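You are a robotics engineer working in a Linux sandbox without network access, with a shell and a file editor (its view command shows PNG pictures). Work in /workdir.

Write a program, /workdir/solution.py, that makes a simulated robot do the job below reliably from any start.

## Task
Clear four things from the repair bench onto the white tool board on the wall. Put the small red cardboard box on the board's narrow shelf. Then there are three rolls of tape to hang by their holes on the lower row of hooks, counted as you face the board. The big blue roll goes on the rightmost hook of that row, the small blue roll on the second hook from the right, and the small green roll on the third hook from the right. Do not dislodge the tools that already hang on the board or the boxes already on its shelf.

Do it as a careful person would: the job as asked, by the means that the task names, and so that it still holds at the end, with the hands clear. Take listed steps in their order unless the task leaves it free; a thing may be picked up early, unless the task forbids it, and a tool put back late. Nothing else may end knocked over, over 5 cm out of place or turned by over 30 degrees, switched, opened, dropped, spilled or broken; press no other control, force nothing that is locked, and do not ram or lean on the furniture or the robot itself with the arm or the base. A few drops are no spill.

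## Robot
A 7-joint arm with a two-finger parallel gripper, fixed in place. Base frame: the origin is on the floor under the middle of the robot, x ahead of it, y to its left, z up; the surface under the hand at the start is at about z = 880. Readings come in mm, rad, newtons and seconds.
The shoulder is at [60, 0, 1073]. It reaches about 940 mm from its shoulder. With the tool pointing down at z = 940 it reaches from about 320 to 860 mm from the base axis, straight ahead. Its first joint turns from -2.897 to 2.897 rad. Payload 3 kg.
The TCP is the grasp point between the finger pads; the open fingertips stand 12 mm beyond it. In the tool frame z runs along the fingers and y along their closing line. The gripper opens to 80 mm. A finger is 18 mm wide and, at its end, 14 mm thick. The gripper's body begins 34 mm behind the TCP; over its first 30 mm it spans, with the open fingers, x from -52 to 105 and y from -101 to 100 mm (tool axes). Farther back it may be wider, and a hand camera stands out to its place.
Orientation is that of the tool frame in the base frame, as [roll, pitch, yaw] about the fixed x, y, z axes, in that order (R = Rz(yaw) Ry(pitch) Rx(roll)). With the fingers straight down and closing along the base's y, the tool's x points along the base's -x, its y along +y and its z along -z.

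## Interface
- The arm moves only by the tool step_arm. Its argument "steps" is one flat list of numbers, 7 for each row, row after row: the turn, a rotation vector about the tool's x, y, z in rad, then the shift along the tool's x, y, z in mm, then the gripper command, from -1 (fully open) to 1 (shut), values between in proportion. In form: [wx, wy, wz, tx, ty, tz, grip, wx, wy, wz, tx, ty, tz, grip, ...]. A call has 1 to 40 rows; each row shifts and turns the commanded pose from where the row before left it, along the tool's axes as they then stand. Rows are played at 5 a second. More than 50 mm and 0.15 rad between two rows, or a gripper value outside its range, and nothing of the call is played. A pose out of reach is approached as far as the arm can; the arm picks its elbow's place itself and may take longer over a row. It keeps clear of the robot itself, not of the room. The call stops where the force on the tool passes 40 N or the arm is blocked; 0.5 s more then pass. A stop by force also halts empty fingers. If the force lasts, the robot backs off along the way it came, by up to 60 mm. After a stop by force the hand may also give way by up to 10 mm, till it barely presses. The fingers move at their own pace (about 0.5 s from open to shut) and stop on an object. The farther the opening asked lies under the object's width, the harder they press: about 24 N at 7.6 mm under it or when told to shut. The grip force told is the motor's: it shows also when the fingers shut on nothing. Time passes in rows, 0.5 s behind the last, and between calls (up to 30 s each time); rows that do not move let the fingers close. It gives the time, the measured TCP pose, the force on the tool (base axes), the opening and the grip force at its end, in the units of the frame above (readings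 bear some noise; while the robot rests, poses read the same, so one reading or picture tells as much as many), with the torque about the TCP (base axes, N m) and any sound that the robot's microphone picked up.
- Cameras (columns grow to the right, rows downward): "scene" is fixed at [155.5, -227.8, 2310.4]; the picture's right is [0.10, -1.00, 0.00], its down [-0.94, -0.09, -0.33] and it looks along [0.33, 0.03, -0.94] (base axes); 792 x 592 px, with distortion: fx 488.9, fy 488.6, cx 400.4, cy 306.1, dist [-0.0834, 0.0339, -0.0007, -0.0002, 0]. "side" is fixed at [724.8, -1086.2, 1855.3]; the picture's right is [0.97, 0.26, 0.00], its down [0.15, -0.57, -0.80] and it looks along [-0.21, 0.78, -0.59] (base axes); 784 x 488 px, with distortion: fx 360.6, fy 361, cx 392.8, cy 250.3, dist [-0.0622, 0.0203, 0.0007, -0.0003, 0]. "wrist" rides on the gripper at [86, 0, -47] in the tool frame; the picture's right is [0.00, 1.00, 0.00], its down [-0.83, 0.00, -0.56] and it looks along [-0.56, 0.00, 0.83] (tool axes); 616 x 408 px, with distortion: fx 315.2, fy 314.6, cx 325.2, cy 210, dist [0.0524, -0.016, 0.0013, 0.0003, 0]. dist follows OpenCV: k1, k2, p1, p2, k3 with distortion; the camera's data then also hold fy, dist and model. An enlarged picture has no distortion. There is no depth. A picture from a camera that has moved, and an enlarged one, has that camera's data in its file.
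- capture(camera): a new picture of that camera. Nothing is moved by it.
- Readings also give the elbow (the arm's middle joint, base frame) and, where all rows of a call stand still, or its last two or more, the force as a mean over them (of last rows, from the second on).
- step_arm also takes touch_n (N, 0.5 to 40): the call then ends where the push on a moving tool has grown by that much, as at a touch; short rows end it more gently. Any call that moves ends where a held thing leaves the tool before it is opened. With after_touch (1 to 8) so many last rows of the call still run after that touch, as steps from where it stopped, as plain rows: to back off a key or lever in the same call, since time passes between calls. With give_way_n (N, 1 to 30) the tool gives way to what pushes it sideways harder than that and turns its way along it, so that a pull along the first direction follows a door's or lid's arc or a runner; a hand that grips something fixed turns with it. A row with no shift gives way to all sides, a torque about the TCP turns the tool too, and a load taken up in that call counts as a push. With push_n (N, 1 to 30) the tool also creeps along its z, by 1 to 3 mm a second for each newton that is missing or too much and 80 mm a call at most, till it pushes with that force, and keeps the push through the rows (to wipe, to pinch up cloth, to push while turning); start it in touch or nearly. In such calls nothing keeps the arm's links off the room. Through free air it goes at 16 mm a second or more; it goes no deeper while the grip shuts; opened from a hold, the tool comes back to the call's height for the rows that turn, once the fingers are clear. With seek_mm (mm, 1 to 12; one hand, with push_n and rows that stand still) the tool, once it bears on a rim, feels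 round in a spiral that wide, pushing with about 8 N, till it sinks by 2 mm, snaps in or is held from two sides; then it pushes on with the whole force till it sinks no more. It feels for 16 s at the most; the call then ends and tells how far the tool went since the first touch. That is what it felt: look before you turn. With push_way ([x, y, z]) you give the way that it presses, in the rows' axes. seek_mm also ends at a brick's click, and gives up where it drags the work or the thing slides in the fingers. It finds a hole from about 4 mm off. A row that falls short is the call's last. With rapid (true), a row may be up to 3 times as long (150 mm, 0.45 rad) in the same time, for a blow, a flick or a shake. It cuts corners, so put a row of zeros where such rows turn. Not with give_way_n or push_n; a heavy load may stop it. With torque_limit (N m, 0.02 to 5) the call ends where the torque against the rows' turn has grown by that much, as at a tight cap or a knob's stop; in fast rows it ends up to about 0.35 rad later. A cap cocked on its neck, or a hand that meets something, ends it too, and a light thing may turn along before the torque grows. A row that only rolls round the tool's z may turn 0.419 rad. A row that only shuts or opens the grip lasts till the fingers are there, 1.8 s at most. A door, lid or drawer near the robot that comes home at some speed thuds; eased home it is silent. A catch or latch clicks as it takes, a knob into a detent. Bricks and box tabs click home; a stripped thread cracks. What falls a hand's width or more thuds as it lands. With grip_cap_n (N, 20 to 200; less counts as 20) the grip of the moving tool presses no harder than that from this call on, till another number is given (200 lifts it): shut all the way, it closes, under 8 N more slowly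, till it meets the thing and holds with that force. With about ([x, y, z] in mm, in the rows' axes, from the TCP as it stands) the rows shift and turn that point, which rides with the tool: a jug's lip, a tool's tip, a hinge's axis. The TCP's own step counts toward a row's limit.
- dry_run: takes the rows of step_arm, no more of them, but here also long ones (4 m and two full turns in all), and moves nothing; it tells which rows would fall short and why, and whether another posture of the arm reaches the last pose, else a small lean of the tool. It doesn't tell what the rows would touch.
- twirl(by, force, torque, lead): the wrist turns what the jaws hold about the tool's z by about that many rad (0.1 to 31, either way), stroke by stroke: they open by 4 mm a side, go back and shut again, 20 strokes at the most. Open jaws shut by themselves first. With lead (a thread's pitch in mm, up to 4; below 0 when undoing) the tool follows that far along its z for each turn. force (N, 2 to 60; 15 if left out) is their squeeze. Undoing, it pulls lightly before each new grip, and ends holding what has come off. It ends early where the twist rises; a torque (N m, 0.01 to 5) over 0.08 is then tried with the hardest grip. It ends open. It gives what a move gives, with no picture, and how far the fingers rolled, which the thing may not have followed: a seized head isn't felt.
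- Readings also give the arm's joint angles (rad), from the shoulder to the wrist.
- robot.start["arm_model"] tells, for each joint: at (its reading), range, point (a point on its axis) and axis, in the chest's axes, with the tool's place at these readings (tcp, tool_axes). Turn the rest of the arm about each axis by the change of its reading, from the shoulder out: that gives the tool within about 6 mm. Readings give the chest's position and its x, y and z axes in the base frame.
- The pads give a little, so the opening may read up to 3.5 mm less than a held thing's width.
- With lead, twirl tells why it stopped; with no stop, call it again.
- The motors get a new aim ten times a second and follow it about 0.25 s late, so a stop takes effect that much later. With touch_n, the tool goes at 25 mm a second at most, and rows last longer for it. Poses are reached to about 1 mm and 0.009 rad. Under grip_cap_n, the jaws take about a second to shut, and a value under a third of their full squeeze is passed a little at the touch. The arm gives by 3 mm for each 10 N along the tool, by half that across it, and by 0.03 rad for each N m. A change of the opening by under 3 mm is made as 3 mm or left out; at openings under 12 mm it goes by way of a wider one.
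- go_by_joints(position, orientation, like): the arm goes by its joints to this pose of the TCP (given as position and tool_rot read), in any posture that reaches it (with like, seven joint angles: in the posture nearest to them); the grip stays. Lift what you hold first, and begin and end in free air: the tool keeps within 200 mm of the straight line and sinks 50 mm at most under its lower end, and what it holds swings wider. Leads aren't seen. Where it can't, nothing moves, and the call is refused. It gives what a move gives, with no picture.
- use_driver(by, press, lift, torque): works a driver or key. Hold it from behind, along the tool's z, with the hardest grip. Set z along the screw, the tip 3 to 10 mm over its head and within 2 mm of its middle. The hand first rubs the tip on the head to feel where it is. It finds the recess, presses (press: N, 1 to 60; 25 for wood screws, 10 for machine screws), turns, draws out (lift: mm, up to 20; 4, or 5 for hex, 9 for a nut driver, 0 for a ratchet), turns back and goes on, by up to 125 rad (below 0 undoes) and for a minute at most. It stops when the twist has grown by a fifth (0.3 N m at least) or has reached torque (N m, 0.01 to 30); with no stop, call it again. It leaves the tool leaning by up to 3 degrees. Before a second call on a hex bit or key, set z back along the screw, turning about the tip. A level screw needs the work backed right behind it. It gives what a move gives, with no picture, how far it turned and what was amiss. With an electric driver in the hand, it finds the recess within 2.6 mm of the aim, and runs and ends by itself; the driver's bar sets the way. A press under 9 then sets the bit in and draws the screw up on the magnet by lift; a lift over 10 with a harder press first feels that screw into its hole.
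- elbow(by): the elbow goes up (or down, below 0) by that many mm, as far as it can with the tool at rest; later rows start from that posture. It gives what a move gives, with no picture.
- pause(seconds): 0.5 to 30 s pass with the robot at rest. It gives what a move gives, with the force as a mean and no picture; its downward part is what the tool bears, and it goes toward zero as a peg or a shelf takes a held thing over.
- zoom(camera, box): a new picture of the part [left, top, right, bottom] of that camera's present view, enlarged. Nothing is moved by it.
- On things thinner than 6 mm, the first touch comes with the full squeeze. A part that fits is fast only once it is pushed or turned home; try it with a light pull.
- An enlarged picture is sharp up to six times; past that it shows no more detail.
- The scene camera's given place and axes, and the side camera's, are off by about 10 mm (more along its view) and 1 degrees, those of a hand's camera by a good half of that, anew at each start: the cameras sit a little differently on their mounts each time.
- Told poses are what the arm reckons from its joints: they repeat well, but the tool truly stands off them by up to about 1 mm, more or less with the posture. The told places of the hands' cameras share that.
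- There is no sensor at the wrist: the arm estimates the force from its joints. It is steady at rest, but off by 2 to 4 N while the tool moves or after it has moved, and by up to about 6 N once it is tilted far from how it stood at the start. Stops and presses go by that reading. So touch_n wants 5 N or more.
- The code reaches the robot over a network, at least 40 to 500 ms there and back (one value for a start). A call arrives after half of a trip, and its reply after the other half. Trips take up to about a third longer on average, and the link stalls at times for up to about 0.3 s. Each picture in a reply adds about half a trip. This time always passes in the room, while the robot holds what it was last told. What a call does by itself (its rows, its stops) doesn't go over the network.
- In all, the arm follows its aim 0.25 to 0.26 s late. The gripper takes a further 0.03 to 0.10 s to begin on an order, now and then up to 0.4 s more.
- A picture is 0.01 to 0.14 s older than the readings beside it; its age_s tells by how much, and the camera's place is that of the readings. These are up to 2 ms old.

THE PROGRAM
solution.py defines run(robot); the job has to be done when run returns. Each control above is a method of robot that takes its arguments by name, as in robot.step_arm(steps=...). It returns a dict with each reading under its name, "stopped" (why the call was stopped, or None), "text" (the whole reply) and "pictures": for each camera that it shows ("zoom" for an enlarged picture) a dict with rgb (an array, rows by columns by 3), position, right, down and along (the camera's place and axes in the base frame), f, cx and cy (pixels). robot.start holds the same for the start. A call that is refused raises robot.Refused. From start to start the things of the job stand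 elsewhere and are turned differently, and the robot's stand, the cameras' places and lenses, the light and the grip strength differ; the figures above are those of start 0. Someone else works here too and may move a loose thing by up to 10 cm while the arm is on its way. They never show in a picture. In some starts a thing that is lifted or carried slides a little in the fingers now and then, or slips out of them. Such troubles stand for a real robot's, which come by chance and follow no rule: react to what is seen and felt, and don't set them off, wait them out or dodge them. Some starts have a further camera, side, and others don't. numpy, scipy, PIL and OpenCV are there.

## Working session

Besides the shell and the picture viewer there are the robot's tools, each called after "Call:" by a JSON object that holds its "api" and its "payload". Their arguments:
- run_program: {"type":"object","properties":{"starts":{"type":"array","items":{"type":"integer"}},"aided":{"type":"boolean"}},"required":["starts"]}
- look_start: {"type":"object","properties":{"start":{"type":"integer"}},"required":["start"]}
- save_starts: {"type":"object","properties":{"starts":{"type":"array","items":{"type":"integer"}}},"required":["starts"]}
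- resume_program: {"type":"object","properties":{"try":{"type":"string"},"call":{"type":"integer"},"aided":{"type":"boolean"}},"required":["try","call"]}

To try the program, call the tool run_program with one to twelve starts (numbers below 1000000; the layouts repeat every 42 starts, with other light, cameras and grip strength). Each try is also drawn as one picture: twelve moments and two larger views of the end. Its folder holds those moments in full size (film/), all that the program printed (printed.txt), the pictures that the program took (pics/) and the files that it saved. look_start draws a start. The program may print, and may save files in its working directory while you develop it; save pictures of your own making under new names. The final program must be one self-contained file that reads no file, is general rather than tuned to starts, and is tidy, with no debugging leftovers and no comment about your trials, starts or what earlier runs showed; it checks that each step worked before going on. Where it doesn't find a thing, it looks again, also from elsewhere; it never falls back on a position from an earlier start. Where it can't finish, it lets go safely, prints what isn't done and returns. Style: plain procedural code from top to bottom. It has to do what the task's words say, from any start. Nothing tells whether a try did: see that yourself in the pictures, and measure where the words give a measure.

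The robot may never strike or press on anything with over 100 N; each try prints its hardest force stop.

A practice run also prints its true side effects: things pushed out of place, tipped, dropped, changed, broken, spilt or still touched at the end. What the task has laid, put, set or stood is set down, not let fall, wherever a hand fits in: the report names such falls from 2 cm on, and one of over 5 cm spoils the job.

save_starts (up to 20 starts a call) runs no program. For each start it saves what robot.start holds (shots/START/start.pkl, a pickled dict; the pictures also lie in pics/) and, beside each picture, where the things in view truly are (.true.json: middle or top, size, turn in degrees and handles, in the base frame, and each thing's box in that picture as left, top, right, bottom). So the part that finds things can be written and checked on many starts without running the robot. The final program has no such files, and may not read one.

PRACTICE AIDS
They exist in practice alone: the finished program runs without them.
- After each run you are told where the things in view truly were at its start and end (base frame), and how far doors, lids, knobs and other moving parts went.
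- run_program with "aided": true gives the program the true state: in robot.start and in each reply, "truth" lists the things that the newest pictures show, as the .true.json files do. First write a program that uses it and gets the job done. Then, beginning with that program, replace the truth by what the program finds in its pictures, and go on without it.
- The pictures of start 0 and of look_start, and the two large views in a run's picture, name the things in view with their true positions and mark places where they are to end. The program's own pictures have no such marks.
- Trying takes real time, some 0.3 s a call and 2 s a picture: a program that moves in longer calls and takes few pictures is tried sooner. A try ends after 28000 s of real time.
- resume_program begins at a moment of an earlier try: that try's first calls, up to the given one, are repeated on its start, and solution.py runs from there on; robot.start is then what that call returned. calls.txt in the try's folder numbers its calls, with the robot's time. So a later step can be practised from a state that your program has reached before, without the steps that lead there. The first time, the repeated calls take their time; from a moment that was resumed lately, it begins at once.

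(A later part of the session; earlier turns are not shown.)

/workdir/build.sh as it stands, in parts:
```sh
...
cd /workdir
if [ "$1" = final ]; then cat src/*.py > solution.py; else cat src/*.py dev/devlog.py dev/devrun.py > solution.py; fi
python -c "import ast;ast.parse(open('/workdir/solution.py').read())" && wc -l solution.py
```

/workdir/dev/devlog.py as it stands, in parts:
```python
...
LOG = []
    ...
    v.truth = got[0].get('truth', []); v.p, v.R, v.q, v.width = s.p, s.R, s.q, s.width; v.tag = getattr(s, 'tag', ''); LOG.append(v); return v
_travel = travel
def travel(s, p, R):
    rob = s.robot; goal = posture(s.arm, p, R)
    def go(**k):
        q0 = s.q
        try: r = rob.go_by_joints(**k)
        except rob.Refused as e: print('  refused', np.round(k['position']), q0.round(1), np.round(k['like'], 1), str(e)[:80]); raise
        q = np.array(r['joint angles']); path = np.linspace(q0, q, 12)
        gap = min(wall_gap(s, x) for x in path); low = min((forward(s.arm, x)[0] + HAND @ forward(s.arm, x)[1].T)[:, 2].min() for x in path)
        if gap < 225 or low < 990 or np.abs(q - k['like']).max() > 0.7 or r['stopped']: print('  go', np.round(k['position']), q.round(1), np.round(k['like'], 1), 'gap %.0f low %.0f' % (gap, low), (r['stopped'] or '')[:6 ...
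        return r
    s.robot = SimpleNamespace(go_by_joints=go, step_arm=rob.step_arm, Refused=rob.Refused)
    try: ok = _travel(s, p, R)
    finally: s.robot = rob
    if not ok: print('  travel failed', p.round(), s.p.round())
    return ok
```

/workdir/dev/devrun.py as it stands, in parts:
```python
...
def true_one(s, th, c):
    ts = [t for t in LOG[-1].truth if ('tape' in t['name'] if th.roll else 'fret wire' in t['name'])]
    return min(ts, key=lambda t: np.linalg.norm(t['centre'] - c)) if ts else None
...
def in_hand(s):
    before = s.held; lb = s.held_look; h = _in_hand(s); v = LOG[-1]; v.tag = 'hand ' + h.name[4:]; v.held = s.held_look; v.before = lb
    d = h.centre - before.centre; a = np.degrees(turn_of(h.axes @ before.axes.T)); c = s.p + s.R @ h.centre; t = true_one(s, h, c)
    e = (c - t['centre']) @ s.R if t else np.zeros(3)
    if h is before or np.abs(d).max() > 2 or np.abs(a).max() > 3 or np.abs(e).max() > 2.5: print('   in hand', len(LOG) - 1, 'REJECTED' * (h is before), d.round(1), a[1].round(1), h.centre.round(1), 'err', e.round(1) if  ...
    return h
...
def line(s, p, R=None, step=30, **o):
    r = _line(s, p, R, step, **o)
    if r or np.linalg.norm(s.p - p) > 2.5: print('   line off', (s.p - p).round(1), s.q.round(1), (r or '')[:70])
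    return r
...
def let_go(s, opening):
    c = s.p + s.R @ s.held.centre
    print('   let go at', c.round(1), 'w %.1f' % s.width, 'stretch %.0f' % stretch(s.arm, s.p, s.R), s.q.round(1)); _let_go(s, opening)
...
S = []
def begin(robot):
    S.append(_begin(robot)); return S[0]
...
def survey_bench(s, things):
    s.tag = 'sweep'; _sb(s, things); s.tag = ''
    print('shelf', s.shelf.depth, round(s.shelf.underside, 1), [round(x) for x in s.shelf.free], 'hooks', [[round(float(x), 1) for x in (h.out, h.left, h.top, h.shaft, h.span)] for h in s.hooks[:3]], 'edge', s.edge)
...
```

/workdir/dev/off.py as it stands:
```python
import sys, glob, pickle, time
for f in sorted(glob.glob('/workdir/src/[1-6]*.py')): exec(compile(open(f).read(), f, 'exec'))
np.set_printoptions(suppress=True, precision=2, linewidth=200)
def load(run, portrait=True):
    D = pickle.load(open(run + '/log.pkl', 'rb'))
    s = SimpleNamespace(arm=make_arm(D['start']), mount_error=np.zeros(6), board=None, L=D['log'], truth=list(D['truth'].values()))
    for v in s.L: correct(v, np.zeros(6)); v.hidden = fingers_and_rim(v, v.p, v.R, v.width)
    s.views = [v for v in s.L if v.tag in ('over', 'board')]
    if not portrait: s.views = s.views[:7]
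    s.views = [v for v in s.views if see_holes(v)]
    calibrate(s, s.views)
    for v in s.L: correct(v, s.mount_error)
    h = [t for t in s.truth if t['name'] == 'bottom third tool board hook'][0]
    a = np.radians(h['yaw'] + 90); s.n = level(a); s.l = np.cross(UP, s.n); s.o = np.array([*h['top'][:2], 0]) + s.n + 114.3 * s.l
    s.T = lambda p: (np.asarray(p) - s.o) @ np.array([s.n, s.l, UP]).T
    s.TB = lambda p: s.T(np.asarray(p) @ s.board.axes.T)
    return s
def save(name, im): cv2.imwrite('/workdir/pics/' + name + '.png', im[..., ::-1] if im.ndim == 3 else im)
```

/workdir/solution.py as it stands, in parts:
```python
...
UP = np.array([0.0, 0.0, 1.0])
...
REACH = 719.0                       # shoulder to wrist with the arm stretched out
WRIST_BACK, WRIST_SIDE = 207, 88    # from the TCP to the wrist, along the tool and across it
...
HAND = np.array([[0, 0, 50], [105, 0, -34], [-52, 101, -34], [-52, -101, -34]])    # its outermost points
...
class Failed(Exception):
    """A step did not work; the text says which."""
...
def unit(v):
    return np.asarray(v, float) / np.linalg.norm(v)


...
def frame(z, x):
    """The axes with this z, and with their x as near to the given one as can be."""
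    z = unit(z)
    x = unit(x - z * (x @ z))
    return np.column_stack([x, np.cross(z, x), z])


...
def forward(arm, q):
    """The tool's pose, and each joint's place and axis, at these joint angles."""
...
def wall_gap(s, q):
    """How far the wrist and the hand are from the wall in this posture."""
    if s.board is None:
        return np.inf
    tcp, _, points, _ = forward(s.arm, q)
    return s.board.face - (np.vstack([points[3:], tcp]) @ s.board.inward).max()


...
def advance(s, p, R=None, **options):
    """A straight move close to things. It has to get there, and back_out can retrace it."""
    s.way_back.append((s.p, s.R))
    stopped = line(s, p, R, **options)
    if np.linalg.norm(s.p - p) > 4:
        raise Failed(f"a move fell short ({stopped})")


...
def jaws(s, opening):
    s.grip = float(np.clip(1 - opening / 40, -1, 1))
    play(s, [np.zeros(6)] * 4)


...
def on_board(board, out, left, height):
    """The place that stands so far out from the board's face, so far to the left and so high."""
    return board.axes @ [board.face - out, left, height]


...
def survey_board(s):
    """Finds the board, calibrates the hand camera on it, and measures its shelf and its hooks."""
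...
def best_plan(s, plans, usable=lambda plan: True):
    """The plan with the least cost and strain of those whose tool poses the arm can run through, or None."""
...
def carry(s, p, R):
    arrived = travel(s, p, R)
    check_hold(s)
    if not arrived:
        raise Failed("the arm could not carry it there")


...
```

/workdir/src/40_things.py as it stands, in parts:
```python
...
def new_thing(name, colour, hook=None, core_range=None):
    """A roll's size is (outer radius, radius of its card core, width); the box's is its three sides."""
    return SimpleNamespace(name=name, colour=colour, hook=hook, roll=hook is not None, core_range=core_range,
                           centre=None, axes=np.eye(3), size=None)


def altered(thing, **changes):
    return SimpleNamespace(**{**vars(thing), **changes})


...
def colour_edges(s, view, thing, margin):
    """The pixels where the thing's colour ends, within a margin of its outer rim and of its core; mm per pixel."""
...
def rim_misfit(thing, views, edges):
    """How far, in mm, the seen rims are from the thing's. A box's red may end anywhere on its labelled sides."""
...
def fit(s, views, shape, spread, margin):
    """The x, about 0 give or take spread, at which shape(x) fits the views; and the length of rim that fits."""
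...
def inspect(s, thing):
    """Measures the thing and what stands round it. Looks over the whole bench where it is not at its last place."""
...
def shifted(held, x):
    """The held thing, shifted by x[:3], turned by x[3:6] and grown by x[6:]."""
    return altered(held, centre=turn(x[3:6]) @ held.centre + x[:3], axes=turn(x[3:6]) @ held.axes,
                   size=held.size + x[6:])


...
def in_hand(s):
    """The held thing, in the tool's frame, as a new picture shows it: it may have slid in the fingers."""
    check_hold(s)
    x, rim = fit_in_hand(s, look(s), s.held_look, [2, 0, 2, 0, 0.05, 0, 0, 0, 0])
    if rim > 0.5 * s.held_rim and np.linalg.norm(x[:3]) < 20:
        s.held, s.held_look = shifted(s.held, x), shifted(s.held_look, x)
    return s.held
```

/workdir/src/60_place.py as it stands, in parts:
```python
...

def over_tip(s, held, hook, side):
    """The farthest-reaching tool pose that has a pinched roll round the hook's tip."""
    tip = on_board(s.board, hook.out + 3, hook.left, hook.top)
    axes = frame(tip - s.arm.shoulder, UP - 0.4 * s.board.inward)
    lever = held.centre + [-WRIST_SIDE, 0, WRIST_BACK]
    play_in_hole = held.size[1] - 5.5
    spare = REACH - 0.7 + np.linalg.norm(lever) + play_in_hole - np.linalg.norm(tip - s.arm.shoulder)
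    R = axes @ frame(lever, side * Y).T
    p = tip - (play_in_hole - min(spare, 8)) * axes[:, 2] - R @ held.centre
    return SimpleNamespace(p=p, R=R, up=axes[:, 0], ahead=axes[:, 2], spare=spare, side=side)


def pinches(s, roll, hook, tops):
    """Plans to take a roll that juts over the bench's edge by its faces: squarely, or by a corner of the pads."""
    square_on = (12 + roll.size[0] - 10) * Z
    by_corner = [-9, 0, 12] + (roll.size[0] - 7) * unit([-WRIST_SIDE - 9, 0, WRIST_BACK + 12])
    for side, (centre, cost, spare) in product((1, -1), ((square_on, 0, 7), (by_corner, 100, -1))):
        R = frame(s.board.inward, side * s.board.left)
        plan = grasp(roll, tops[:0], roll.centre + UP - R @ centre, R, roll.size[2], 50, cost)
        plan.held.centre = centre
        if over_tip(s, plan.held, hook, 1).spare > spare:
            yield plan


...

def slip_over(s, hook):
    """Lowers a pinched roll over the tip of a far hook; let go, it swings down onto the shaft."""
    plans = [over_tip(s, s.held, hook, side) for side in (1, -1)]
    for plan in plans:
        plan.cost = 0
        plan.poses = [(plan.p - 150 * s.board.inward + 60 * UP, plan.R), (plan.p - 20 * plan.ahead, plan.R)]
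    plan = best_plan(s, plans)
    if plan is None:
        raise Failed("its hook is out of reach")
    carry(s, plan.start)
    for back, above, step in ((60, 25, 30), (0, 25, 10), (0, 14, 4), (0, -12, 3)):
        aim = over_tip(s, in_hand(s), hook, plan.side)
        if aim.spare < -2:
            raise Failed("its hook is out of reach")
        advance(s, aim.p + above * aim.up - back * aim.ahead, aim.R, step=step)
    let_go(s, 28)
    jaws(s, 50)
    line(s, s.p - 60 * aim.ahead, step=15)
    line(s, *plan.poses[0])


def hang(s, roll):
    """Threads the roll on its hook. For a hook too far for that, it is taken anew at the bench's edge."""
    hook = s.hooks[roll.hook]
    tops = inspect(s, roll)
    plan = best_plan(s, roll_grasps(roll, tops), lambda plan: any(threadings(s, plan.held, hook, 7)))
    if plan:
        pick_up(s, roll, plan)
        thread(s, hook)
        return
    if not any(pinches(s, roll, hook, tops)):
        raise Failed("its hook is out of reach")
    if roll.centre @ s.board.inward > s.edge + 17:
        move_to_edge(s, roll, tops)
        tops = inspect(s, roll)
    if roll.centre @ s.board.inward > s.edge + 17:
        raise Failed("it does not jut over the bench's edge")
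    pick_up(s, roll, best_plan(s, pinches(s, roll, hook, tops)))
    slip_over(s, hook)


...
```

View /workdir/pics/m0.png

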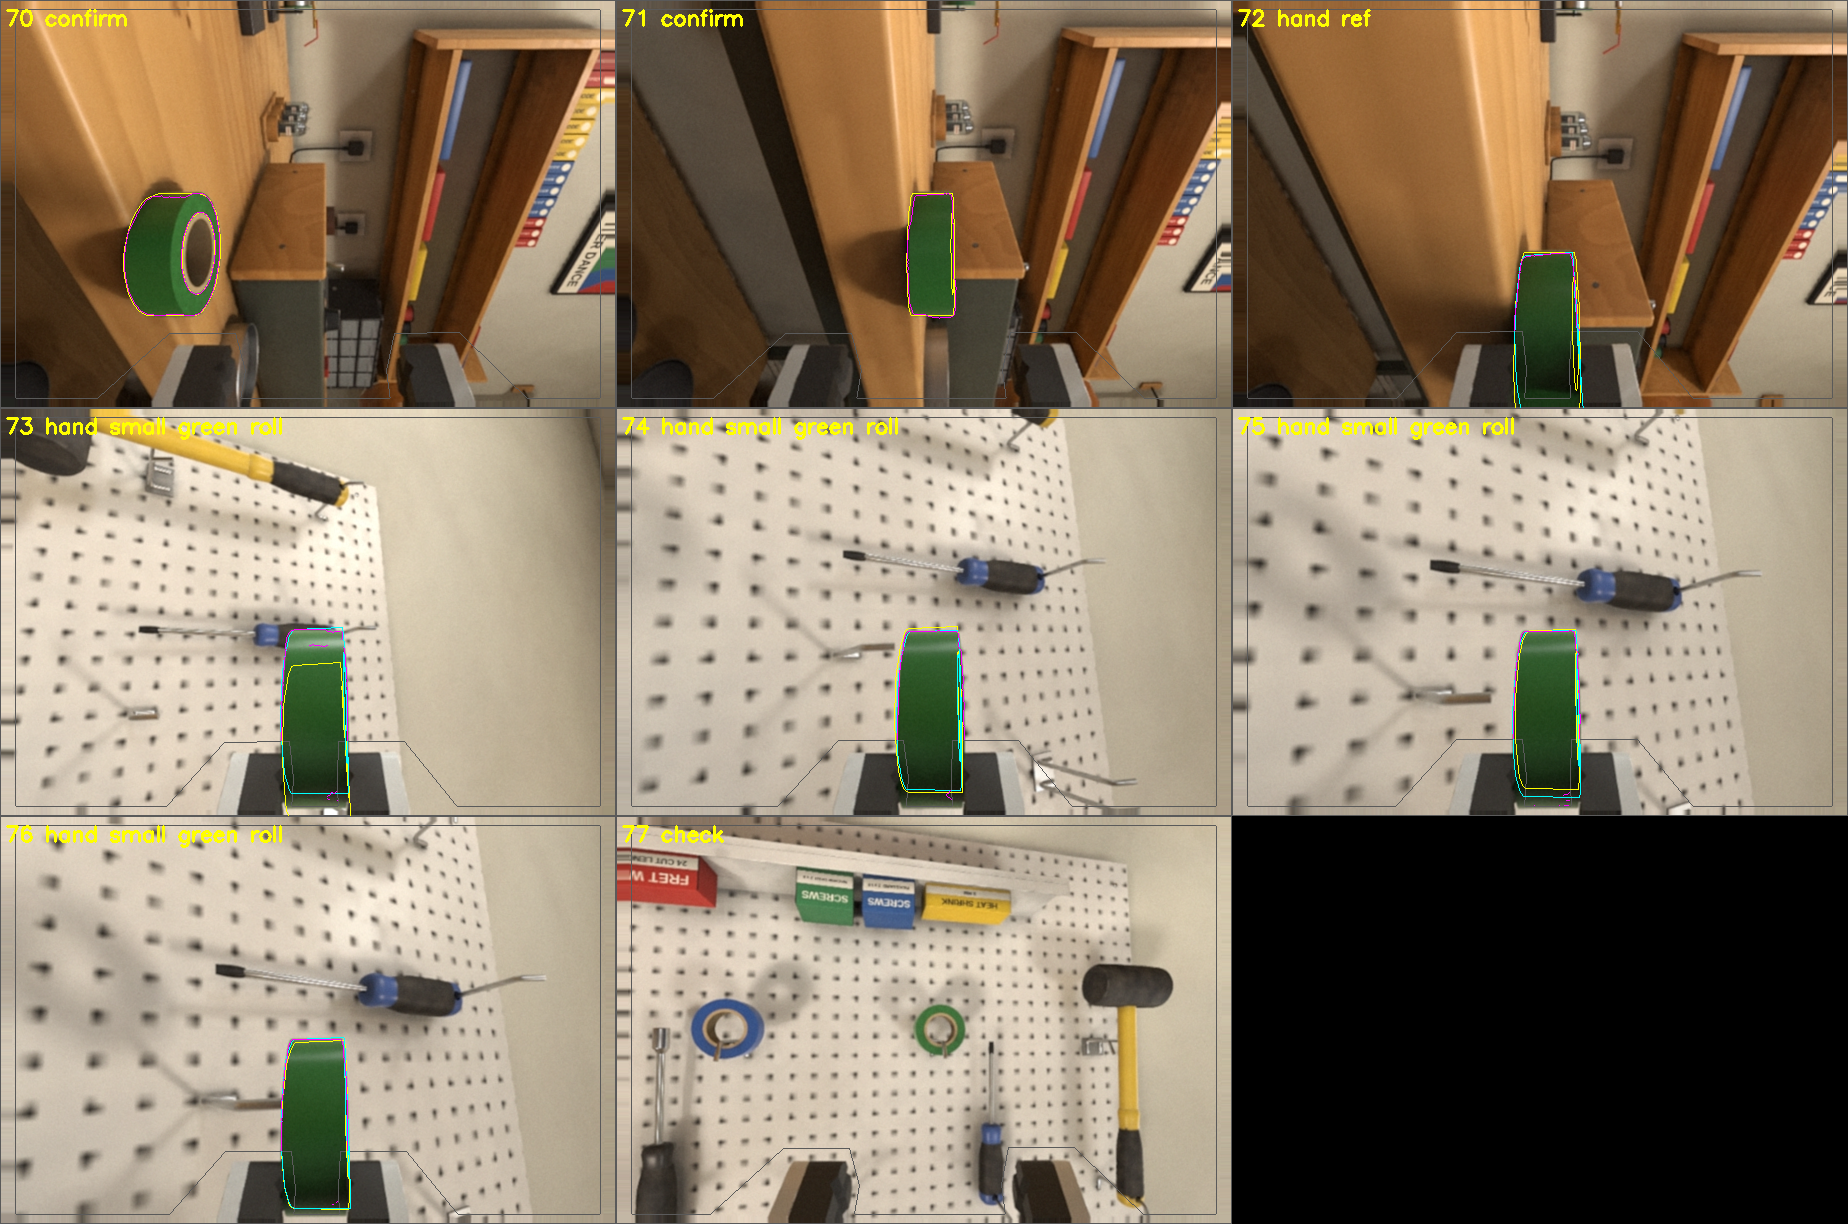

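```bash
cd /workdir; cat > dev/t17.py <<'E'
exec(open('/workdir/dev/off.py').read())
def fit2(s, view, held, spread, margin=10):
    spread=np.array(spread)
    def shape(x):
        moved = shifted(held, x)
        return altered(moved, centre=view.p + view.R @ moved.centre, axes=view.R @ moved.axes)
    x,rim=fit(s,[view],shape,spread,margin)
    e=[colour_edges(s,view,shape(x),2.5)]
    a,b=rim_misfit(shape(x),[view],e),rim_misfit(shape(0*x),[view],e)
    return x,rim,np.percentile(np.abs(a-b),90)
for run in sorted(glob.glob('runs/016*')):
    D=pickle.load(open(run+'/log.pkl','rb')); L=D['log']; s=SimpleNamespace(**D['s'])
    for i,v in enumerate(L):
        if v.tag=='hand ref': held,ref=v.before,v.held; line_=[]
        elif v.tag.startswith('hand'):
            x,rim,mv=fit2(s,v,ref,[2,0,2,0,.05,0,0,0,0])
            ts=[t for t in v.truth if ('tape' in t['name'] if held.roll else 'fret wire' in t['name']) and np.linalg.norm(t['centre']-v.p)<80]
            if not ts: continue
            T=(ts[0]['centre']-v.p)@v.R
            new=shifted(held,x)
            print(run[-7:],i,held.name[4:13],'e0',(held.centre-T)[[0,2]].round(1),'e1',(new.centre-T)[[0,2]].round(1),'a %.0f mv %.1f'%(np.degrees(x[4]),mv))
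E
python dev/t17.py | awk '{printf "%-75s", $0; if (NR%2==0) print ""}'
```

```text
start11 29 red box e0 [-0.8 -1.3] e1 [-0.6 -2.9] a -1 mv 0.7               start11 30 red box e0 [-0.7 -1.3] e1 [-1.6 -0. ] a 0 mv 0.8                
start11 31 red box e0 [-0.5 -0.9] e1 [-2.4  2. ] a 1 mv 1.6                start11 49 big blue  e0 [-0.8 -0.4] e1 [-0.9  2.9] a 3 mv 1.1              
start11 50 big blue  e0 [-0.2 -0.2] e1 [0.1 3.5] a 4 mv 1.5                start11 51 big blue  e0 [-0.2 -0.2] e1 [-0.2  0.4] a 1 mv 0.3              
start11 52 big blue  e0 [-0.2 -0.8] e1 [ 0.3 -0.4] a 0 mv 0.7              start11 62 big blue  e0 [-0.3 -0.7] e1 [-0.4  0.7] a 2 mv 0.4              
start11 63 big blue  e0 [-0.3 -0. ] e1 [-0.1  2.7] a 3 mv 1.2              start11 64 big blue  e0 [-1.2 -0.8] e1 [-0.3 -1.1] a -1 mv 1.1             
start11 65 big blue  e0 [-0.3 -0.4] e1 [ 0.6 -1. ] a -1 mv 1.0             start11 75 big blue  e0 [-1.1 -0.6] e1 [-0.6  1.4] a 3 mv 1.3              
start11 76 big blue  e0 [-1.2  0.1] e1 [-0.2  1.3] a 2 mv 1.7              start11 77 big blue  e0 [ 0.1 -0.7] e1 [ 1.1 -1.8] a -1 mv 0.9             
start11 78 big blue  e0 [-0.5 -1.1] e1 [ 1.  -2.8] a -1 mv 1.2             start11 88 big blue  e0 [-0.1 -0.5] e1 [-0.   1.9] a 4 mv 0.9              
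start11 89 big blue  e0 [-0.2  0.1] e1 [-0.1  2.6] a 3 mv 0.9              start11 90 big blue  e0 [ 0.3 -0.6] e1 [0.3 0.3] a 1 mv 0.4                
start11 91 big blue  e0 [ 0.9 -0.2] e1 [ 1.2 -0.5] a 0 mv 0.3              start11 101 big blue  e0 [ 0.1 -0.9] e1 [-0.   0.5] a 2 mv 0.5             
start11 102 big blue  e0 [ 0.1 -0.8] e1 [-0.2  2.4] a 3 mv 1.0             start11 103 big blue  e0 [ 0.1 -0.8] e1 [ 0.2 -1.1] a -0 mv 0.1            
start11 104 big blue  e0 [ 0.2 -0.9] e1 [ 0.2 -0.2] a 1 mv 0.3             start11 114 small blu e0 [-1.3  0.4] e1 [-1.5  1.6] a 3 mv 0.6             
start11 115 small blu e0 [-1.4  0.4] e1 [-2.1  2.5] a 3 mv 0.8             start11 116 small blu e0 [-1.   0.4] e1 [-1.5  1.8] a 3 mv 0.5             
start13 22 red box e0 [-0.4  0.2] e1 [-0.6  0.8] a -0 mv 0.4               start13 23 red box e0 [-0.9  0. ] e1 [-1.2  0.2] a 0 mv 0.2                
start13 24 red box e0 [-0.4 -0.6] e1 [-0.9  0.1] a -0 mv 0.5               start13 34 big blue  e0 [-0.3 -0.8] e1 [-0.3  2. ] a 2 mv 1.1              
start13 35 big blue  e0 [-0.9 -0.5] e1 [-0.5  2. ] a 2 mv 1.4              start13 36 big blue  e0 [-0.4 -0.9] e1 [0. 2.] a 3 mv 1.5                  
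start13 46 small blu e0 [-1.3 -0.2] e1 [-0.4 -0.7] a 0 mv 0.4              start13 47 small blu e0 [-0.9 -0.4] e1 [ 0.3 -0.7] a 0 mv 0.8              
start13 48 small blu e0 [-1.3 -0.1] e1 [ 0.5 -0.7] a 1 mv 1.1              start13 58 small gre e0 [-1.1 -0.1] e1 [ 5.3 -5.4] a 2 mv 2.4              
start13 59 small gre e0 [ 0.  -0.5] e1 [ 6.3 -6.3] a 3 mv 2.9              start13 60 small gre e0 [-0.7 -1. ] e1 [ 5.6 -5.9] a 2 mv 2.0              
start17 22 red box e0 [-0.2 -0.3] e1 [ 0.2 -1.4] a -1 mv 0.4               start17 23 red box e0 [-0.2 -0.1] e1 [-0.3  0. ] a -0 mv 0.1               
start17 24 red box e0 [-0.  -0.3] e1 [-1.   1.1] a 2 mv 0.9                start17 34 big blue  e0 [-0.4 -0.2] e1 [ 0.3 -1.3] a -1 mv 0.4             
start17 35 big blue  e0 [0.2 0. ] e1 [ 0.8 -2.6] a -2 mv 1.0               start17 36 big blue  e0 [ 0.1 -1.2] e1 [ 0.5 -1.3] a 0 mv 0.4              
start17 46 small blu e0 [ 0.6 -9.5] e1 [ 2.2 -1.4] a 1 mv 9.1              start17 47 small blu e0 [ 0.1 -9.5] e1 [ 1.8 -1.1] a 0 mv 9.6              
start17 48 small blu e0 [ 1.1 -9.6] e1 [ 2.8 -1.7] a 1 mv 8.9              start17 63 small gre e0 [ 0.7 -0.5] e1 [ 1.1 -1.3] a 1 mv 0.8              
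start17 64 small gre e0 [1.2 0. ] e1 [ 2. -1.] a 1 mv 0.7                  start17 73 small gre e0 [-0.5 -0.1] e1 [ 2.6 -4. ] a 2 mv 2.3              
start17 74 small gre e0 [-0.3  0.2] e1 [0.2 1.1] a -19 mv 0.9              start17 75 small gre e0 [-0.9  0. ] e1 [-0.1  0.7] a 0 mv 1.1              
start17 76 small gre e0 [-1.1 -0.1] e1 [-0.7  0.4] a -19 mv 0.6            start18 21 red box e0 [-0.2  0.5] e1 [-1.1  0.5] a 1 mv 0.9                
start18 22 red box e0 [0.2 0.4] e1 [-0.5  0.3] a 0 mv 0.9                  start18 23 red box e0 [-0.2 -0.3] e1 [-1.1 -0.1] a 0 mv 0.8                
start18 33 big blue  e0 [0.7 0.2] e1 [0.3 2.5] a 1 mv 1.1                  start18 34 big blue  e0 [0.1 0.3] e1 [-0.3  3.8] a 2 mv 1.6                
start18 35 big blue  e0 [0.6 0.5] e1 [0.4 2.3] a 1 mv 1.1                  start18 45 small blu e0 [-2.4 -6.3] e1 [-1.5  1.5] a 0 mv 8.4              
start18 46 small blu e0 [-1.7 -5.6] e1 [-0.5  1.1] a 0 mv 7.5              start18 47 small blu e0 [-5.6 -4.8] e1 [-1.4  2.1] a 3 mv 9.5              
start18 57 small gre e0 [-0.3  0. ] e1 [ 0.2 -0. ] a 2 mv 0.5              start18 58 small gre e0 [-0.6  0.1] e1 [ 0.8 -0.1] a 2 mv 1.0              
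start18 59 small gre e0 [-0.1 -0.5] e1 [ 0.4 -0.3] a 1 mv 0.6              _start3 22 red box e0 [0.6 0. ] e1 [-0.5  0.4] a 0 mv 0.9                  
_start3 23 red box e0 [ 0.3 -0.3] e1 [-0.4 -0.6] a -0 mv 0.8               _start3 24 red box e0 [-0.6 -0.6] e1 [-1.4  0.1] a -0 mv 0.5               
_start3 34 big blue  e0 [ 0.2 -0.3] e1 [-0.1  0.1] a 0 mv 0.4              _start3 35 big blue  e0 [-0.3 -0.6] e1 [-0.3  0.2] a 1 mv 0.3              
_start3 36 big blue  e0 [-0.2 -0.5] e1 [-0.3  1.3] a 1 mv 0.7              _start3 46 small blu e0 [0.  0.3] e1 [0.8 0.1] a 0 mv 0.5                  
_start3 47 small blu e0 [-0.2  0.3] e1 [ 1.1 -0.3] a 0 mv 0.5              _start3 48 small blu e0 [-0.2  0.6] e1 [ 1.2 -0.1] a 1 mv 0.6              
_start3 58 small gre e0 [ 0.6 -0.6] e1 [ 1.6 -1.1] a 1 mv 0.4              _start3 59 small gre e0 [0.7 0. ] e1 [ 1.9 -1.2] a 1 mv 0.5                
_start3 60 small gre e0 [ 0.4 -0.5] e1 [ 1.5 -1.3] a 1 mv 0.4              _start7 22 red box e0 [-0.7 -0.7] e1 [-0.3 -1.5] a -0 mv 0.5               
_start7 23 red box e0 [-0.6 -0.9] e1 [-1.3  0.6] a 1 mv 0.9                _start7 24 red box e0 [-0.2 -0.7] e1 [-1.3  1.1] a 0 mv 1.2                
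_start7 34 big blue  e0 [-0.3 -0.7] e1 [ 0.1 -2.3] a -1 mv 0.9             _start7 35 big blue  e0 [ 0.3 -0.7] e1 [ 0.6 -2.4] a -2 mv 0.6             
_start7 36 big blue  e0 [ 0.3 -1. ] e1 [ 0.2 -2.5] a -1 mv 1.1             _start7 46 small blu e0 [-0.4  0. ] e1 [-0.6 -0.1] a 1 mv 0.7              
_start7 47 small blu e0 [ 0.5 -0.4] e1 [ 1.2 -1.9] a -1 mv 0.9             _start7 48 small blu e0 [ 0.  -0.3] e1 [ 0.9 -1.2] a 1 mv 0.8              
_start7 63 small gre e0 [ 1.8 -8.7] e1 [-0.1  0.7] a 1 mv 8.3              _start7 64 small gre e0 [ 1.5 -9.2] e1 [ 0.7 -0.5] a 1 mv 8.3              
_start7 73 small gre e0 [-13.   -2.6] e1 [-1.   4.8] a 29 mv 13.6          _start7 74 small gre e0 [-12.2  -2. ] e1 [-3.9  8. ] a 42 mv 12.7          
_start7 75 small gre e0 [-12.4  -2.4] e1 [-1.1  3.5] a 28 mv 12.1          _start7 76 small gre e0 [-12.8  -2.7] e1 [0.6 2.2] a 21 mv 12.9            
_start9 21 red box e0 [ 0.6 -3.9] e1 [ 0.3 -2.3] a -3 mv 2.0               _start9 22 red box e0 [ 0.5 -3.6] e1 [-0.1 -2.3] a -2 mv 1.6               
_start9 23 red box e0 [ 0.2 -3.6] e1 [ 0.3 -2.2] a -4 mv 2.2               _start9 33 big blue  e0 [ 0.2 -1.9] e1 [ 0.2 -2.8] a -1 mv 0.6             
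_start9 34 big blue  e0 [ 0.1 -2.3] e1 [-0.2 -2.4] a 0 mv 0.5              _start9 35 big blue  e0 [ 1.  -2.4] e1 [ 0.6 -2.5] a -0 mv 0.5             
_start9 45 small blu e0 [-1.3 -5.4] e1 [ 0.4 -1.9] a 2 mv 4.2              _start9 46 small blu e0 [-1.9 -5.3] e1 [ 0.1 -2. ] a 1 mv 4.5              
_start9 47 small blu e0 [-1.9 -5.4] e1 [ 0.4 -2.3] a 2 mv 4.5              _start9 57 small gre e0 [ 5.7 -9.8] e1 [ 4.1 -3.2] a 1 mv 5.4              
_start9 58 small gre e0 [  5.2 -10.8] e1 [ 3.2 -3.7] a 1 mv 5.7            _start9 59 small gre e0 [ 5.9 -9.6] e1 [ 3.6 -2.6] a 1 mv 5.7              
```

```bash
cd /workdir; cat > dev/ed.py <<'E'
def sub(f,a,b,n=1):
    f='/workdir/'+f; t=open(f).read(); assert t.count(a)>=1,(f,a); assert n==0 or t.count(a)==n,(f,a,t.count(a)); open(f,'w').write(t.replace(a,b))
def between(f,a,b,new):
    f='/workdir/'+f; t=open(f).read(); i=t.index(a); j=t.index(b,i+1) if b else len(t); open(f,'w').write(t[:i]+new+t[j:])
E
python - <<'E'
exec(open('/workdir/dev/ed.py').read())
sub('src/40_things.py','''    if rim > 0.5 * s.held_rim and np.linalg.norm(x[:3]) < 20:
''','''    slide = shifted(s.held, x).centre - s.held.centre
    plain = np.linalg.norm(np.cross(slide, unit(s.held.centre - s.mount_place))) > 2.5 or abs(x[4]) > 0.1
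    if plain and rim > 0.5 * s.held_rim and np.linalg.norm(slide) < 25:
''')
between('src/60_place.py','def over_tip','def pinches','''def over_tip(s, held, hook, side):
    """The plan that reaches the farthest to have a pinched roll round the hook's tip."""
    tip = on_board(s.board, hook.out + 3, hook.left, hook.top)
    axes = frame(tip - s.arm.shoulder, UP - 0.4 * s.board.inward)
    up, _, ahead = axes.T
    lever = held.centre + [-WRIST_SIDE, 0, WRIST_BACK]
    play_in_hole = held.size[1] - 5.5
    spare = REACH - 0.7 + np.linalg.norm(lever) + play_in_hole - np.linalg.norm(tip - s.arm.shoulder)
    R = axes @ frame(lever, side * Y).T
    p = tip - (play_in_hole - min(spare, 10)) * ahead - R @ held.centre
    return SimpleNamespace(cost=0, poses=[(p - 150 * s.board.inward + 60 * UP, R), (p - 20 * ahead, R)],
                           p=p, R=R, up=up, ahead=ahead, spare=spare, side=side)


''')
sub('src/60_place.py','(by_corner, 100, -1)','(by_corner, 100, -6)')
between('src/60_place.py','def slip_over','def hang','''def slip_over(s, hook):
    """Lowers a pinched roll over the tip of a far hook; let go, it swings down onto the shaft."""
    plan = best_plan(s, [over_tip(s, s.held, hook, side) for side in (1, -1)])
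    if plan is None:
        raise Failed("its hook is out of reach")
    carry(s, plan.start)
    for back, above, step in ((60, 25, 30), (0, 25, 10), (0, 14, 4), (0, -12, 3)):
        aim = over_tip(s, in_hand(s), hook, plan.side)
        advance(s, aim.p + above * aim.up - back * aim.ahead, aim.R, step=step)
    lowered = s.p
    if not line(s, lowered - 25 * aim.ahead, step=2, touch_n=7):
        raise Failed("a light pull showed that it was not round the hook")
    line(s, lowered, step=3)
    let_go(s, 28)
    jaws(s, 50)
    line(s, s.p - 60 * aim.ahead, step=15)
    line(s, *plan.poses[0])


''')
between('dev/devlog.py','_travel = travel',None,'''_travel = travel
def travel(s, goal):
    rob = s.robot
    def go(**k):
        q0 = s.q
        try: r = rob.go_by_joints(**k)
        except rob.Refused as e: print('  refused', np.round(k['position']), q0.round(1), np.round(k['like'], 1), str(e)[:30]); raise
        q = np.array(r['joint angles']); path = np.linspace(q0, q, 12)
        gap = min(wall_gap(s, x) for x in path); low = min((forward(s.arm, x)[0] + HAND @ forward(s.arm, x)[1].T)[:, 2].min() for x in path)
        if gap < 225 or low < 985 or np.abs(q - k['like']).max() > 0.7 or r['stopped']: print('  go', np.round(k['position']), q.round(1), np.round(k['like'], 1), 'gap %.0f low %.0f' % (gap, low), (r['stopped'] or '')[:60])
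        return r
    s.robot = SimpleNamespace(go_by_joints=go, step_arm=rob.step_arm, Refused=rob.Refused)
    try: ok = _travel(s, goal)
    finally: s.robot = rob
    if not ok and goal is not None: print('  travel failed', forward(s.arm, goal)[0].round(), s.p.round())
    return ok
_note = note
def note(s, reply):
    s.F = np.round(reply['wrist_force'], 1); return _note(s, reply)

''')
sub('dev/devrun.py',"if h is before or np.abs(d).max() > 2 or np.abs(a).max() > 3 or np.abs(e).max() > 2.5: print('   in hand', len(LOG) - 1, 'REJECTED' * (h is before), ","if h is not before or np.abs(e).max() > 3: print('   in hand', len(LOG) - 1, ")
sub('dev/devrun.py',"s.q.round(1), (r or '')[:70])","s.q.round(1), s.F, (r or '')[:30])")
E
cat > dev/percept.py <<'E'

def run(robot):
    s = begin(robot); t0 = _time.time()
    things = [new_thing("the red box", "red"),
              new_thing("the big blue roll", "blue", hook=0, core_range=(30, 60)),
              new_thing("the small blue roll", "blue", hook=1, core_range=(12, 30)),
              new_thing("the small green roll", "green", hook=2, core_range=(12, 30))]
    try:
        survey_board(s)
        survey_bench(s, things)
        for th in things:
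            try: tops = inspect(s, th)
            except Failed as e: print(th.name, e); continue
            t = true_one(s, th, th.centre); pl = best_plan(s, (roll_grasps if th.roll else box_grasps)(th, tops))
            print('    err', (th.centre - t['centre']).round(1), 'grasp', pl and round(pl.cost), pl and pl.held.centre.round())
    finally:
        print('real %.0f s' % (_time.time() - t0))
        pickle.dump(dict(log=LOG, s={k: v for k, v in vars(S[0]).items() if k != 'robot'}, start={k: v for k, v in robot.start.items() if k != 'pictures'}), open('log.pkl', 'wb'))
E
./build.sh; cat dev/percept.py >> solution.py
```

```text
1342 solution.py
```

Call:
{"api": "run_program", "payload": {"starts": [1,11,44,47,48,50,52,54,58,61,85,95], "aided": true}}

```text
start 1: the program ran to its end; ended at 78 s after 67 calls; force stops 0; side effects: none; picture: runs/017_start1/film.png
truly, at the start (base frame, mm): fret wire box middle [632.0, -116.0, 900.0], turned -114.0 degrees; tool board shelf top [599.0, 571.0, 1308.0], turned -45.0 degrees; insulating tape middle [438.0, -28.0, 889.0], turned 135.0 degrees; bottom second tool board hook top [517.0, 651.0, 1503.0], turned -45.0 degrees; insulating tape middle [516.0, -106.0, 889.0], turned 135.0 degrees; bottom third tool board hook top [679.0, 489.0, 1503.0], turned -45.0 degrees; masking tape middle [686.0, -219.0, 892.0], turned 135.0 degrees; bottom right tool board hook top [854.0, 305.0, 1503.0], turned -45.0 degrees; soldering station switch middle [669.0, 57.0, 917.0], turned to -18.0 degrees (shut -18.0, open 18.0); iron temperature knob middle [633.0, 96.0, 915.0], turned to -0.0 degrees (shut -135.0, open 135.0); g string tuning peg middle [392.0, 173.0, 979.0], turned to 0.0 degrees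 (shut 0.0, open 360.0); soldering iron middle [612.0, 192.0, 929.0], turned 45.0 degrees; clamped jack plug middle [755.0, -48.0, 921.0], turned -45.0 degrees
truly, at the end (base frame, mm): fret wire box middle [632.0, -116.0, 900.0], turned -114.0 degrees; tool board shelf top [599.0, 571.0, 1308.0], turned -45.0 degrees; insulating tape middle [438.0, -28.0, 889.0], turned 135.0 degrees; bottom second tool board hook top [517.0, 651.0, 1503.0], turned -45.0 degrees; insulating tape middle [516.0, -106.0, 889.0], turned 135.0 degrees; bottom third tool board hook top [679.0, 489.0, 1503.0], turned -45.0 degrees; masking tape middle [686.0, -219.0, 892.0], turned 135.0 degrees; bottom right tool board hook top [854.0, 305.0, 1503.0], turned -45.0 degrees; g string tuning peg middle [392.0, 173.0, 979.0], turned to 0.0 degrees (shut 0.0, open 360.0); open wax tin middle [361.0, 78.0, 888.0], turned 135.0 degrees; b string tuning peg middle [364.0, 202.0, 979.0], turned to 0.0 degrees (shut 0.0, open 360.0); iron temperature knob middle [633.0, 96.0, 915.0], turned to -0.0 degrees (shut -135.0, open 135.0); soldering station switch middle [669.0, 57.0, 917.0], turned to -18.0 degrees (shut -18.0, open 18.0); soldering iron cord middle [515.0, 145.0, 886.0]; high e tuning peg middle [336.0, 230.0, 979.0], turned to 0.0 degrees (shut 0.0, open 360.0); soldering iron middle [612.0, 192.0, 929.0], turned 45.0 degrees
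truly, parts that move: soldering station switch turns from -18 (shut) to 18 (open) degrees: -18 at the start, -18 to -18 on the way, -18 at the end; iron temperature knob turns from -135 (shut) to 135 (open) degrees: -0 at the start, -0 to -0 on the way, -0 at the end; g string tuning peg turns from 0 (shut) to 360 (open) degrees: 0 at the start, 0 to 0 on the way, 0 at the end; low e guitar string turns from -1 (shut) to 1 (open) degrees: 0 at the start, 0 to 0 on the way, 0 at the end; low e tuning peg turns from 0 (shut) to 360 (open) degrees: -0 at the start, -0 to -0 on the way, -0 at the end; a guitar string turns from -1 (shut) to 1 (open) degrees: 0 at the start, 0 to 0 on the way, 0 at the end; d guitar string turns from -1 (shut) to 1 (open) degrees: 0 at the start, 0 to 0 on the way, 0 at the end; a string tuning peg turns from 0 (shut) to 360 (open) degrees: -0 at the start, -0 to -0 on the way, -0 at the end
  refused [ 309.  418. 1366.] [ 0.3 -0.9  0.2  2.2  0.5  0.9 -0.3] [ 0.  -1.   0.8  2.4  0.   0.5  0.7] it found no way there; nothing
  go [ 570.  161. 1368.] [ 1.2 -0.7 -0.8  2.2  0.6  0.5 -1.2] [ 1.5 -1.  -1.   2.2 -0.1  0.4 -0.7] gap 351 low 1277 
shelf 97.0 1299.9 [-284, -72] hooks [[90.5, -389.1, 1520.9, 1501.4, 21.0], [81.4, -134.5, 1519.9, 1500.4, 0.0], [79.9, 95.3, 1519.9, 1500.4, 0.0]] edge 220.0
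the red box [ 632.5 -117.1  900.2] [90.4 40.5 38.4] bench 881.0 tops 2270
    err [ 0.5 -1.1  0.2] grasp 20 [ 0.  0. 21.]
the big blue roll [ 685.9 -220.4  893. ] [55.7 41.2 24. ] bench 881.0 tops 2637
    err [-0.1 -1.4  1. ] grasp 0 [ 0. 47.  6.]
the small blue roll [ 516.5 -106.7  889.6] [30.4 20.5 19.1] bench 880.0 tops 1955
    err [ 0.5 -0.7  0.6] grasp 3 [0. 0. 7.]
the small green roll [438.7 -29.2 890.1] [30.3 20.4 18.2] bench 881.0 tops 1762
    err [ 0.7 -1.2  1.1] grasp 6 [0. 0. 8.]
real 167 s

start 11: the program ran to its end; ended at 93 s after 69 calls; force stops 0; side effects: none; picture: runs/017_start11/film.png
truly, at the start (base frame, mm): fret wire box middle [435.0, 186.0, 900.0], turned 36.0 degrees; tool board shelf top [457.0, 783.0, 1308.0], turned -45.0 degrees; insulating tape middle [297.0, 184.0, 889.0], turned 135.0 degrees; bottom second tool board hook top [376.0, 863.0, 1503.0], turned -45.0 degrees; insulating tape middle [375.0, 106.0, 889.0], turned 135.0 degrees; bottom third tool board hook top [537.0, 701.0, 1503.0], turned -45.0 degrees; masking tape middle [544.0, -7.0, 892.0], turned 135.0 degrees; bottom right tool board hook top [712.0, 517.0, 1503.0], turned -45.0 degrees; valve heater switch middle [669.0, -109.0, 972.0], turned to -18.0 degrees (shut -18.0, open 18.0); valve type dial middle [728.0, -170.0, 969.0], turned to -50.0 degrees (shut -50.0, open 50.0); solvent dish middle [628.0, -192.0, 889.0], turned -45.0 degrees; valve test button middle [799.0, -240.0, 963.0], slid to -0.0 (shut 0.0, open 3.0); valve tester middle [778.0, -141.0, 927.0], turned -45.0 degrees
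truly, at the end (base frame, mm): fret wire box middle [435.0, 186.0, 900.0], turned 36.0 degrees; tool board shelf top [457.0, 783.0, 1308.0], turned -45.0 degrees; insulating tape middle [297.0, 184.0, 889.0], turned 135.0 degrees; bottom second tool board hook top [376.0, 863.0, 1503.0], turned -45.0 degrees; insulating tape middle [375.0, 106.0, 889.0], turned 135.0 degrees; bottom third tool board hook top [537.0, 701.0, 1503.0], turned -45.0 degrees; masking tape middle [544.0, -7.0, 892.0], turned 135.0 degrees; bottom right tool board hook top [712.0, 517.0, 1503.0], turned -45.0 degrees; iron temperature knob middle [492.0, 308.0, 915.0], turned to -0.0 degrees (shut -135.0, open 135.0); g string tuning peg middle [251.0, 385.0, 979.0], turned to 0.0 degrees (shut 0.0, open 360.0); soldering iron middle [470.0, 404.0, 929.0], turned 45.0 degrees; soldering iron cord middle [374.0, 357.0, 886.0]; open wax tin middle [219.0, 290.0, 888.0], turned 135.0 degrees; clamped jack plug middle [613.0, 164.0, 921.0], turned -45.0 degrees; b string tuning peg middle [223.0, 414.0, 979.0], turned to 0.0 degrees (shut 0.0, open 360.0); soldering station middle [518.0, 362.0, 922.0], turned -45.0 degrees
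truly, parts that move: valve heater switch turns from -18 (shut) to 18 (open) degrees: -18 at the start, -18 to -18 on the way, -18 at the end; valve type dial turns from -50 (shut) to 50 (open) degrees: -50 at the start, -50 to -50 on the way, -50 at the end; valve test button slides from 0 (shut) to 3 (open) mm: -0 at the start, -0 to -0 on the way, -0 at the end; low e tuning peg turns from 0 (shut) to 360 (open) degrees: -0 at the start, -0 to -0 on the way, -0 at the end; a string tuning peg turns from 0 (shut) to 360 (open) degrees: -0 at the start, -0 to -0 on the way, -0 at the end; d string tuning peg turns from 0 (shut) to 360 (open) degrees: -0 at the start, -0 to -0 on the way, -0 at the end; high e tuning peg turns from 0 (shut) to 360 (open) degrees: 0 at the start, 0 to 0 on the way, 0 at the end; g string tuning peg turns from 0 (shut) to 360 (open) degrees: 0 at the start, 0 to 0 on the way, 0 at the end
  refused [ 273.  533. 1440.] [ 1.4  0.1  0.1  0.9 -0.6  1.6  0.7] [ 1.4 -0.2  0.1  1.8 -1.6  1.4  0.2] it found no way there; nothing
shelf 96.0 1299.6 [-36, 180] hooks [[90.0, -137.5, 1519.6, 1501.1, 20.4], [81.2, 116.4, 1519.6, 1500.1, 0.0], [79.9, 345.5, 1520.6, 1500.1, 0.0]] edge 271.0
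the red box [434.2 186.8 901.1] [89.5 38.8 40.1] bench 881.0 tops 2859
    err [-0.8  0.8  1.1] grasp 2 [ 0.  0. 20.]
the big blue roll [544.1  -5.9 892.9] [55.6 41.3 23.8] bench 881.0 tops 2319
    err [0.1 1.1 0.9] grasp 0 [ 0. 47.  6.]
the small blue roll [374.3 107.1 890. ] [30.5 20.4 19. ] bench 880.5 tops 1829
    err [-0.7  1.1  1. ] grasp 43 [2. 0. 7.]
the small green roll [296.5 184.8 890.4] [30.4 20.5 17.8] bench 881.5 tops 1716
    err [-0.5  0.8  1.4] grasp 34 [-2.  0.  8.]
real 204 s

start 44: the program ran to its end; ended at 98 s after 67 calls; force stops 0; side effects: none; picture: runs/017_start44/film.png
truly, at the start (base frame, mm): fret wire box middle [394.0, -286.0, 900.0], turned 173.0 degrees; tool board shelf top [827.0, 80.0, 1308.0], turned -90.0 degrees; insulating tape middle [290.0, -230.0, 889.0], turned 90.0 degrees; bottom second tool board hook top [826.0, 194.0, 1503.0], turned -90.0 degrees; insulating tape middle [290.0, -340.0, 889.0], turned 90.0 degrees; bottom third tool board hook top [826.0, -34.0, 1503.0], turned -90.0 degrees; masking tape middle [330.0, -540.0, 892.0], turned 90.0 degrees; bottom right tool board hook top [819.0, -288.0, 1503.0], turned -90.0 degrees; screw box middle [827.0, 60.0, 1330.0], turned -93.0 degrees; d string tuning peg middle [520.0, -55.0, 979.0], turned to -0.0 degrees (shut 0.0, open 360.0); a string tuning peg middle [520.0, -15.0, 979.0], turned to -0.0 degrees (shut 0.0, open 360.0); low e tuning peg middle [520.0, 25.0, 979.0], turned to -0.0 degrees (shut 0.0, open 360.0); screw box middle [827.0, 132.0, 1330.0], turned -87.0 degrees; g string tuning peg middle [400.0, -55.0, 979.0], turned to 0.0 degrees (shut 0.0, open 360.0); b string tuning peg middle [400.0, -15.0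, 979.0], turned to 0.0 degrees (shut 0.0, open 360.0); soldering iron middle [568.0, -197.0, 929.0], turned 0.0 degrees
truly, at the end (base frame, mm): fret wire box middle [394.0, -286.0, 900.0], turned 173.0 degrees; tool board shelf top [827.0, 80.0, 1308.0], turned -90.0 degrees; insulating tape middle [290.0, -230.0, 889.0], turned 90.0 degrees; bottom second tool board hook top [826.0, 194.0, 1503.0], turned -90.0 degrees; insulating tape middle [290.0, -340.0, 889.0], turned 90.0 degrees; bottom third tool board hook top [826.0, -34.0, 1503.0], turned -90.0 degrees; masking tape middle [330.0, -540.0, 892.0], turned 90.0 degrees; bottom right tool board hook top [819.0, -288.0, 1503.0], turned -90.0 degrees; g string tuning peg middle [400.0, -55.0, 979.0], turned to 0.0 degrees (shut 0.0, open 360.0); soldering station switch middle [513.0, -333.0, 917.0], turned to -18.0 degrees (shut -18.0, open 18.0); iron temperature knob middle [516.0, -280.0, 915.0], turned to -0.0 degrees (shut -135.0, open 135.0); open wax tin middle [310.0, -100.0, 888.0], turned 90.0 degrees; b string tuning peg middle [400.0, -15.0, 979.0], turned to 0.0 degrees (shut 0.0, open 360.0); soldering iron middle [568.0, -197.0, 929.0], turned 0.0 degrees; soldering iron cord middle [467.0, -162.0, 886.0]; clamped jack plug middle [500.0, -467.0, 921.0], turned -90.0 degrees
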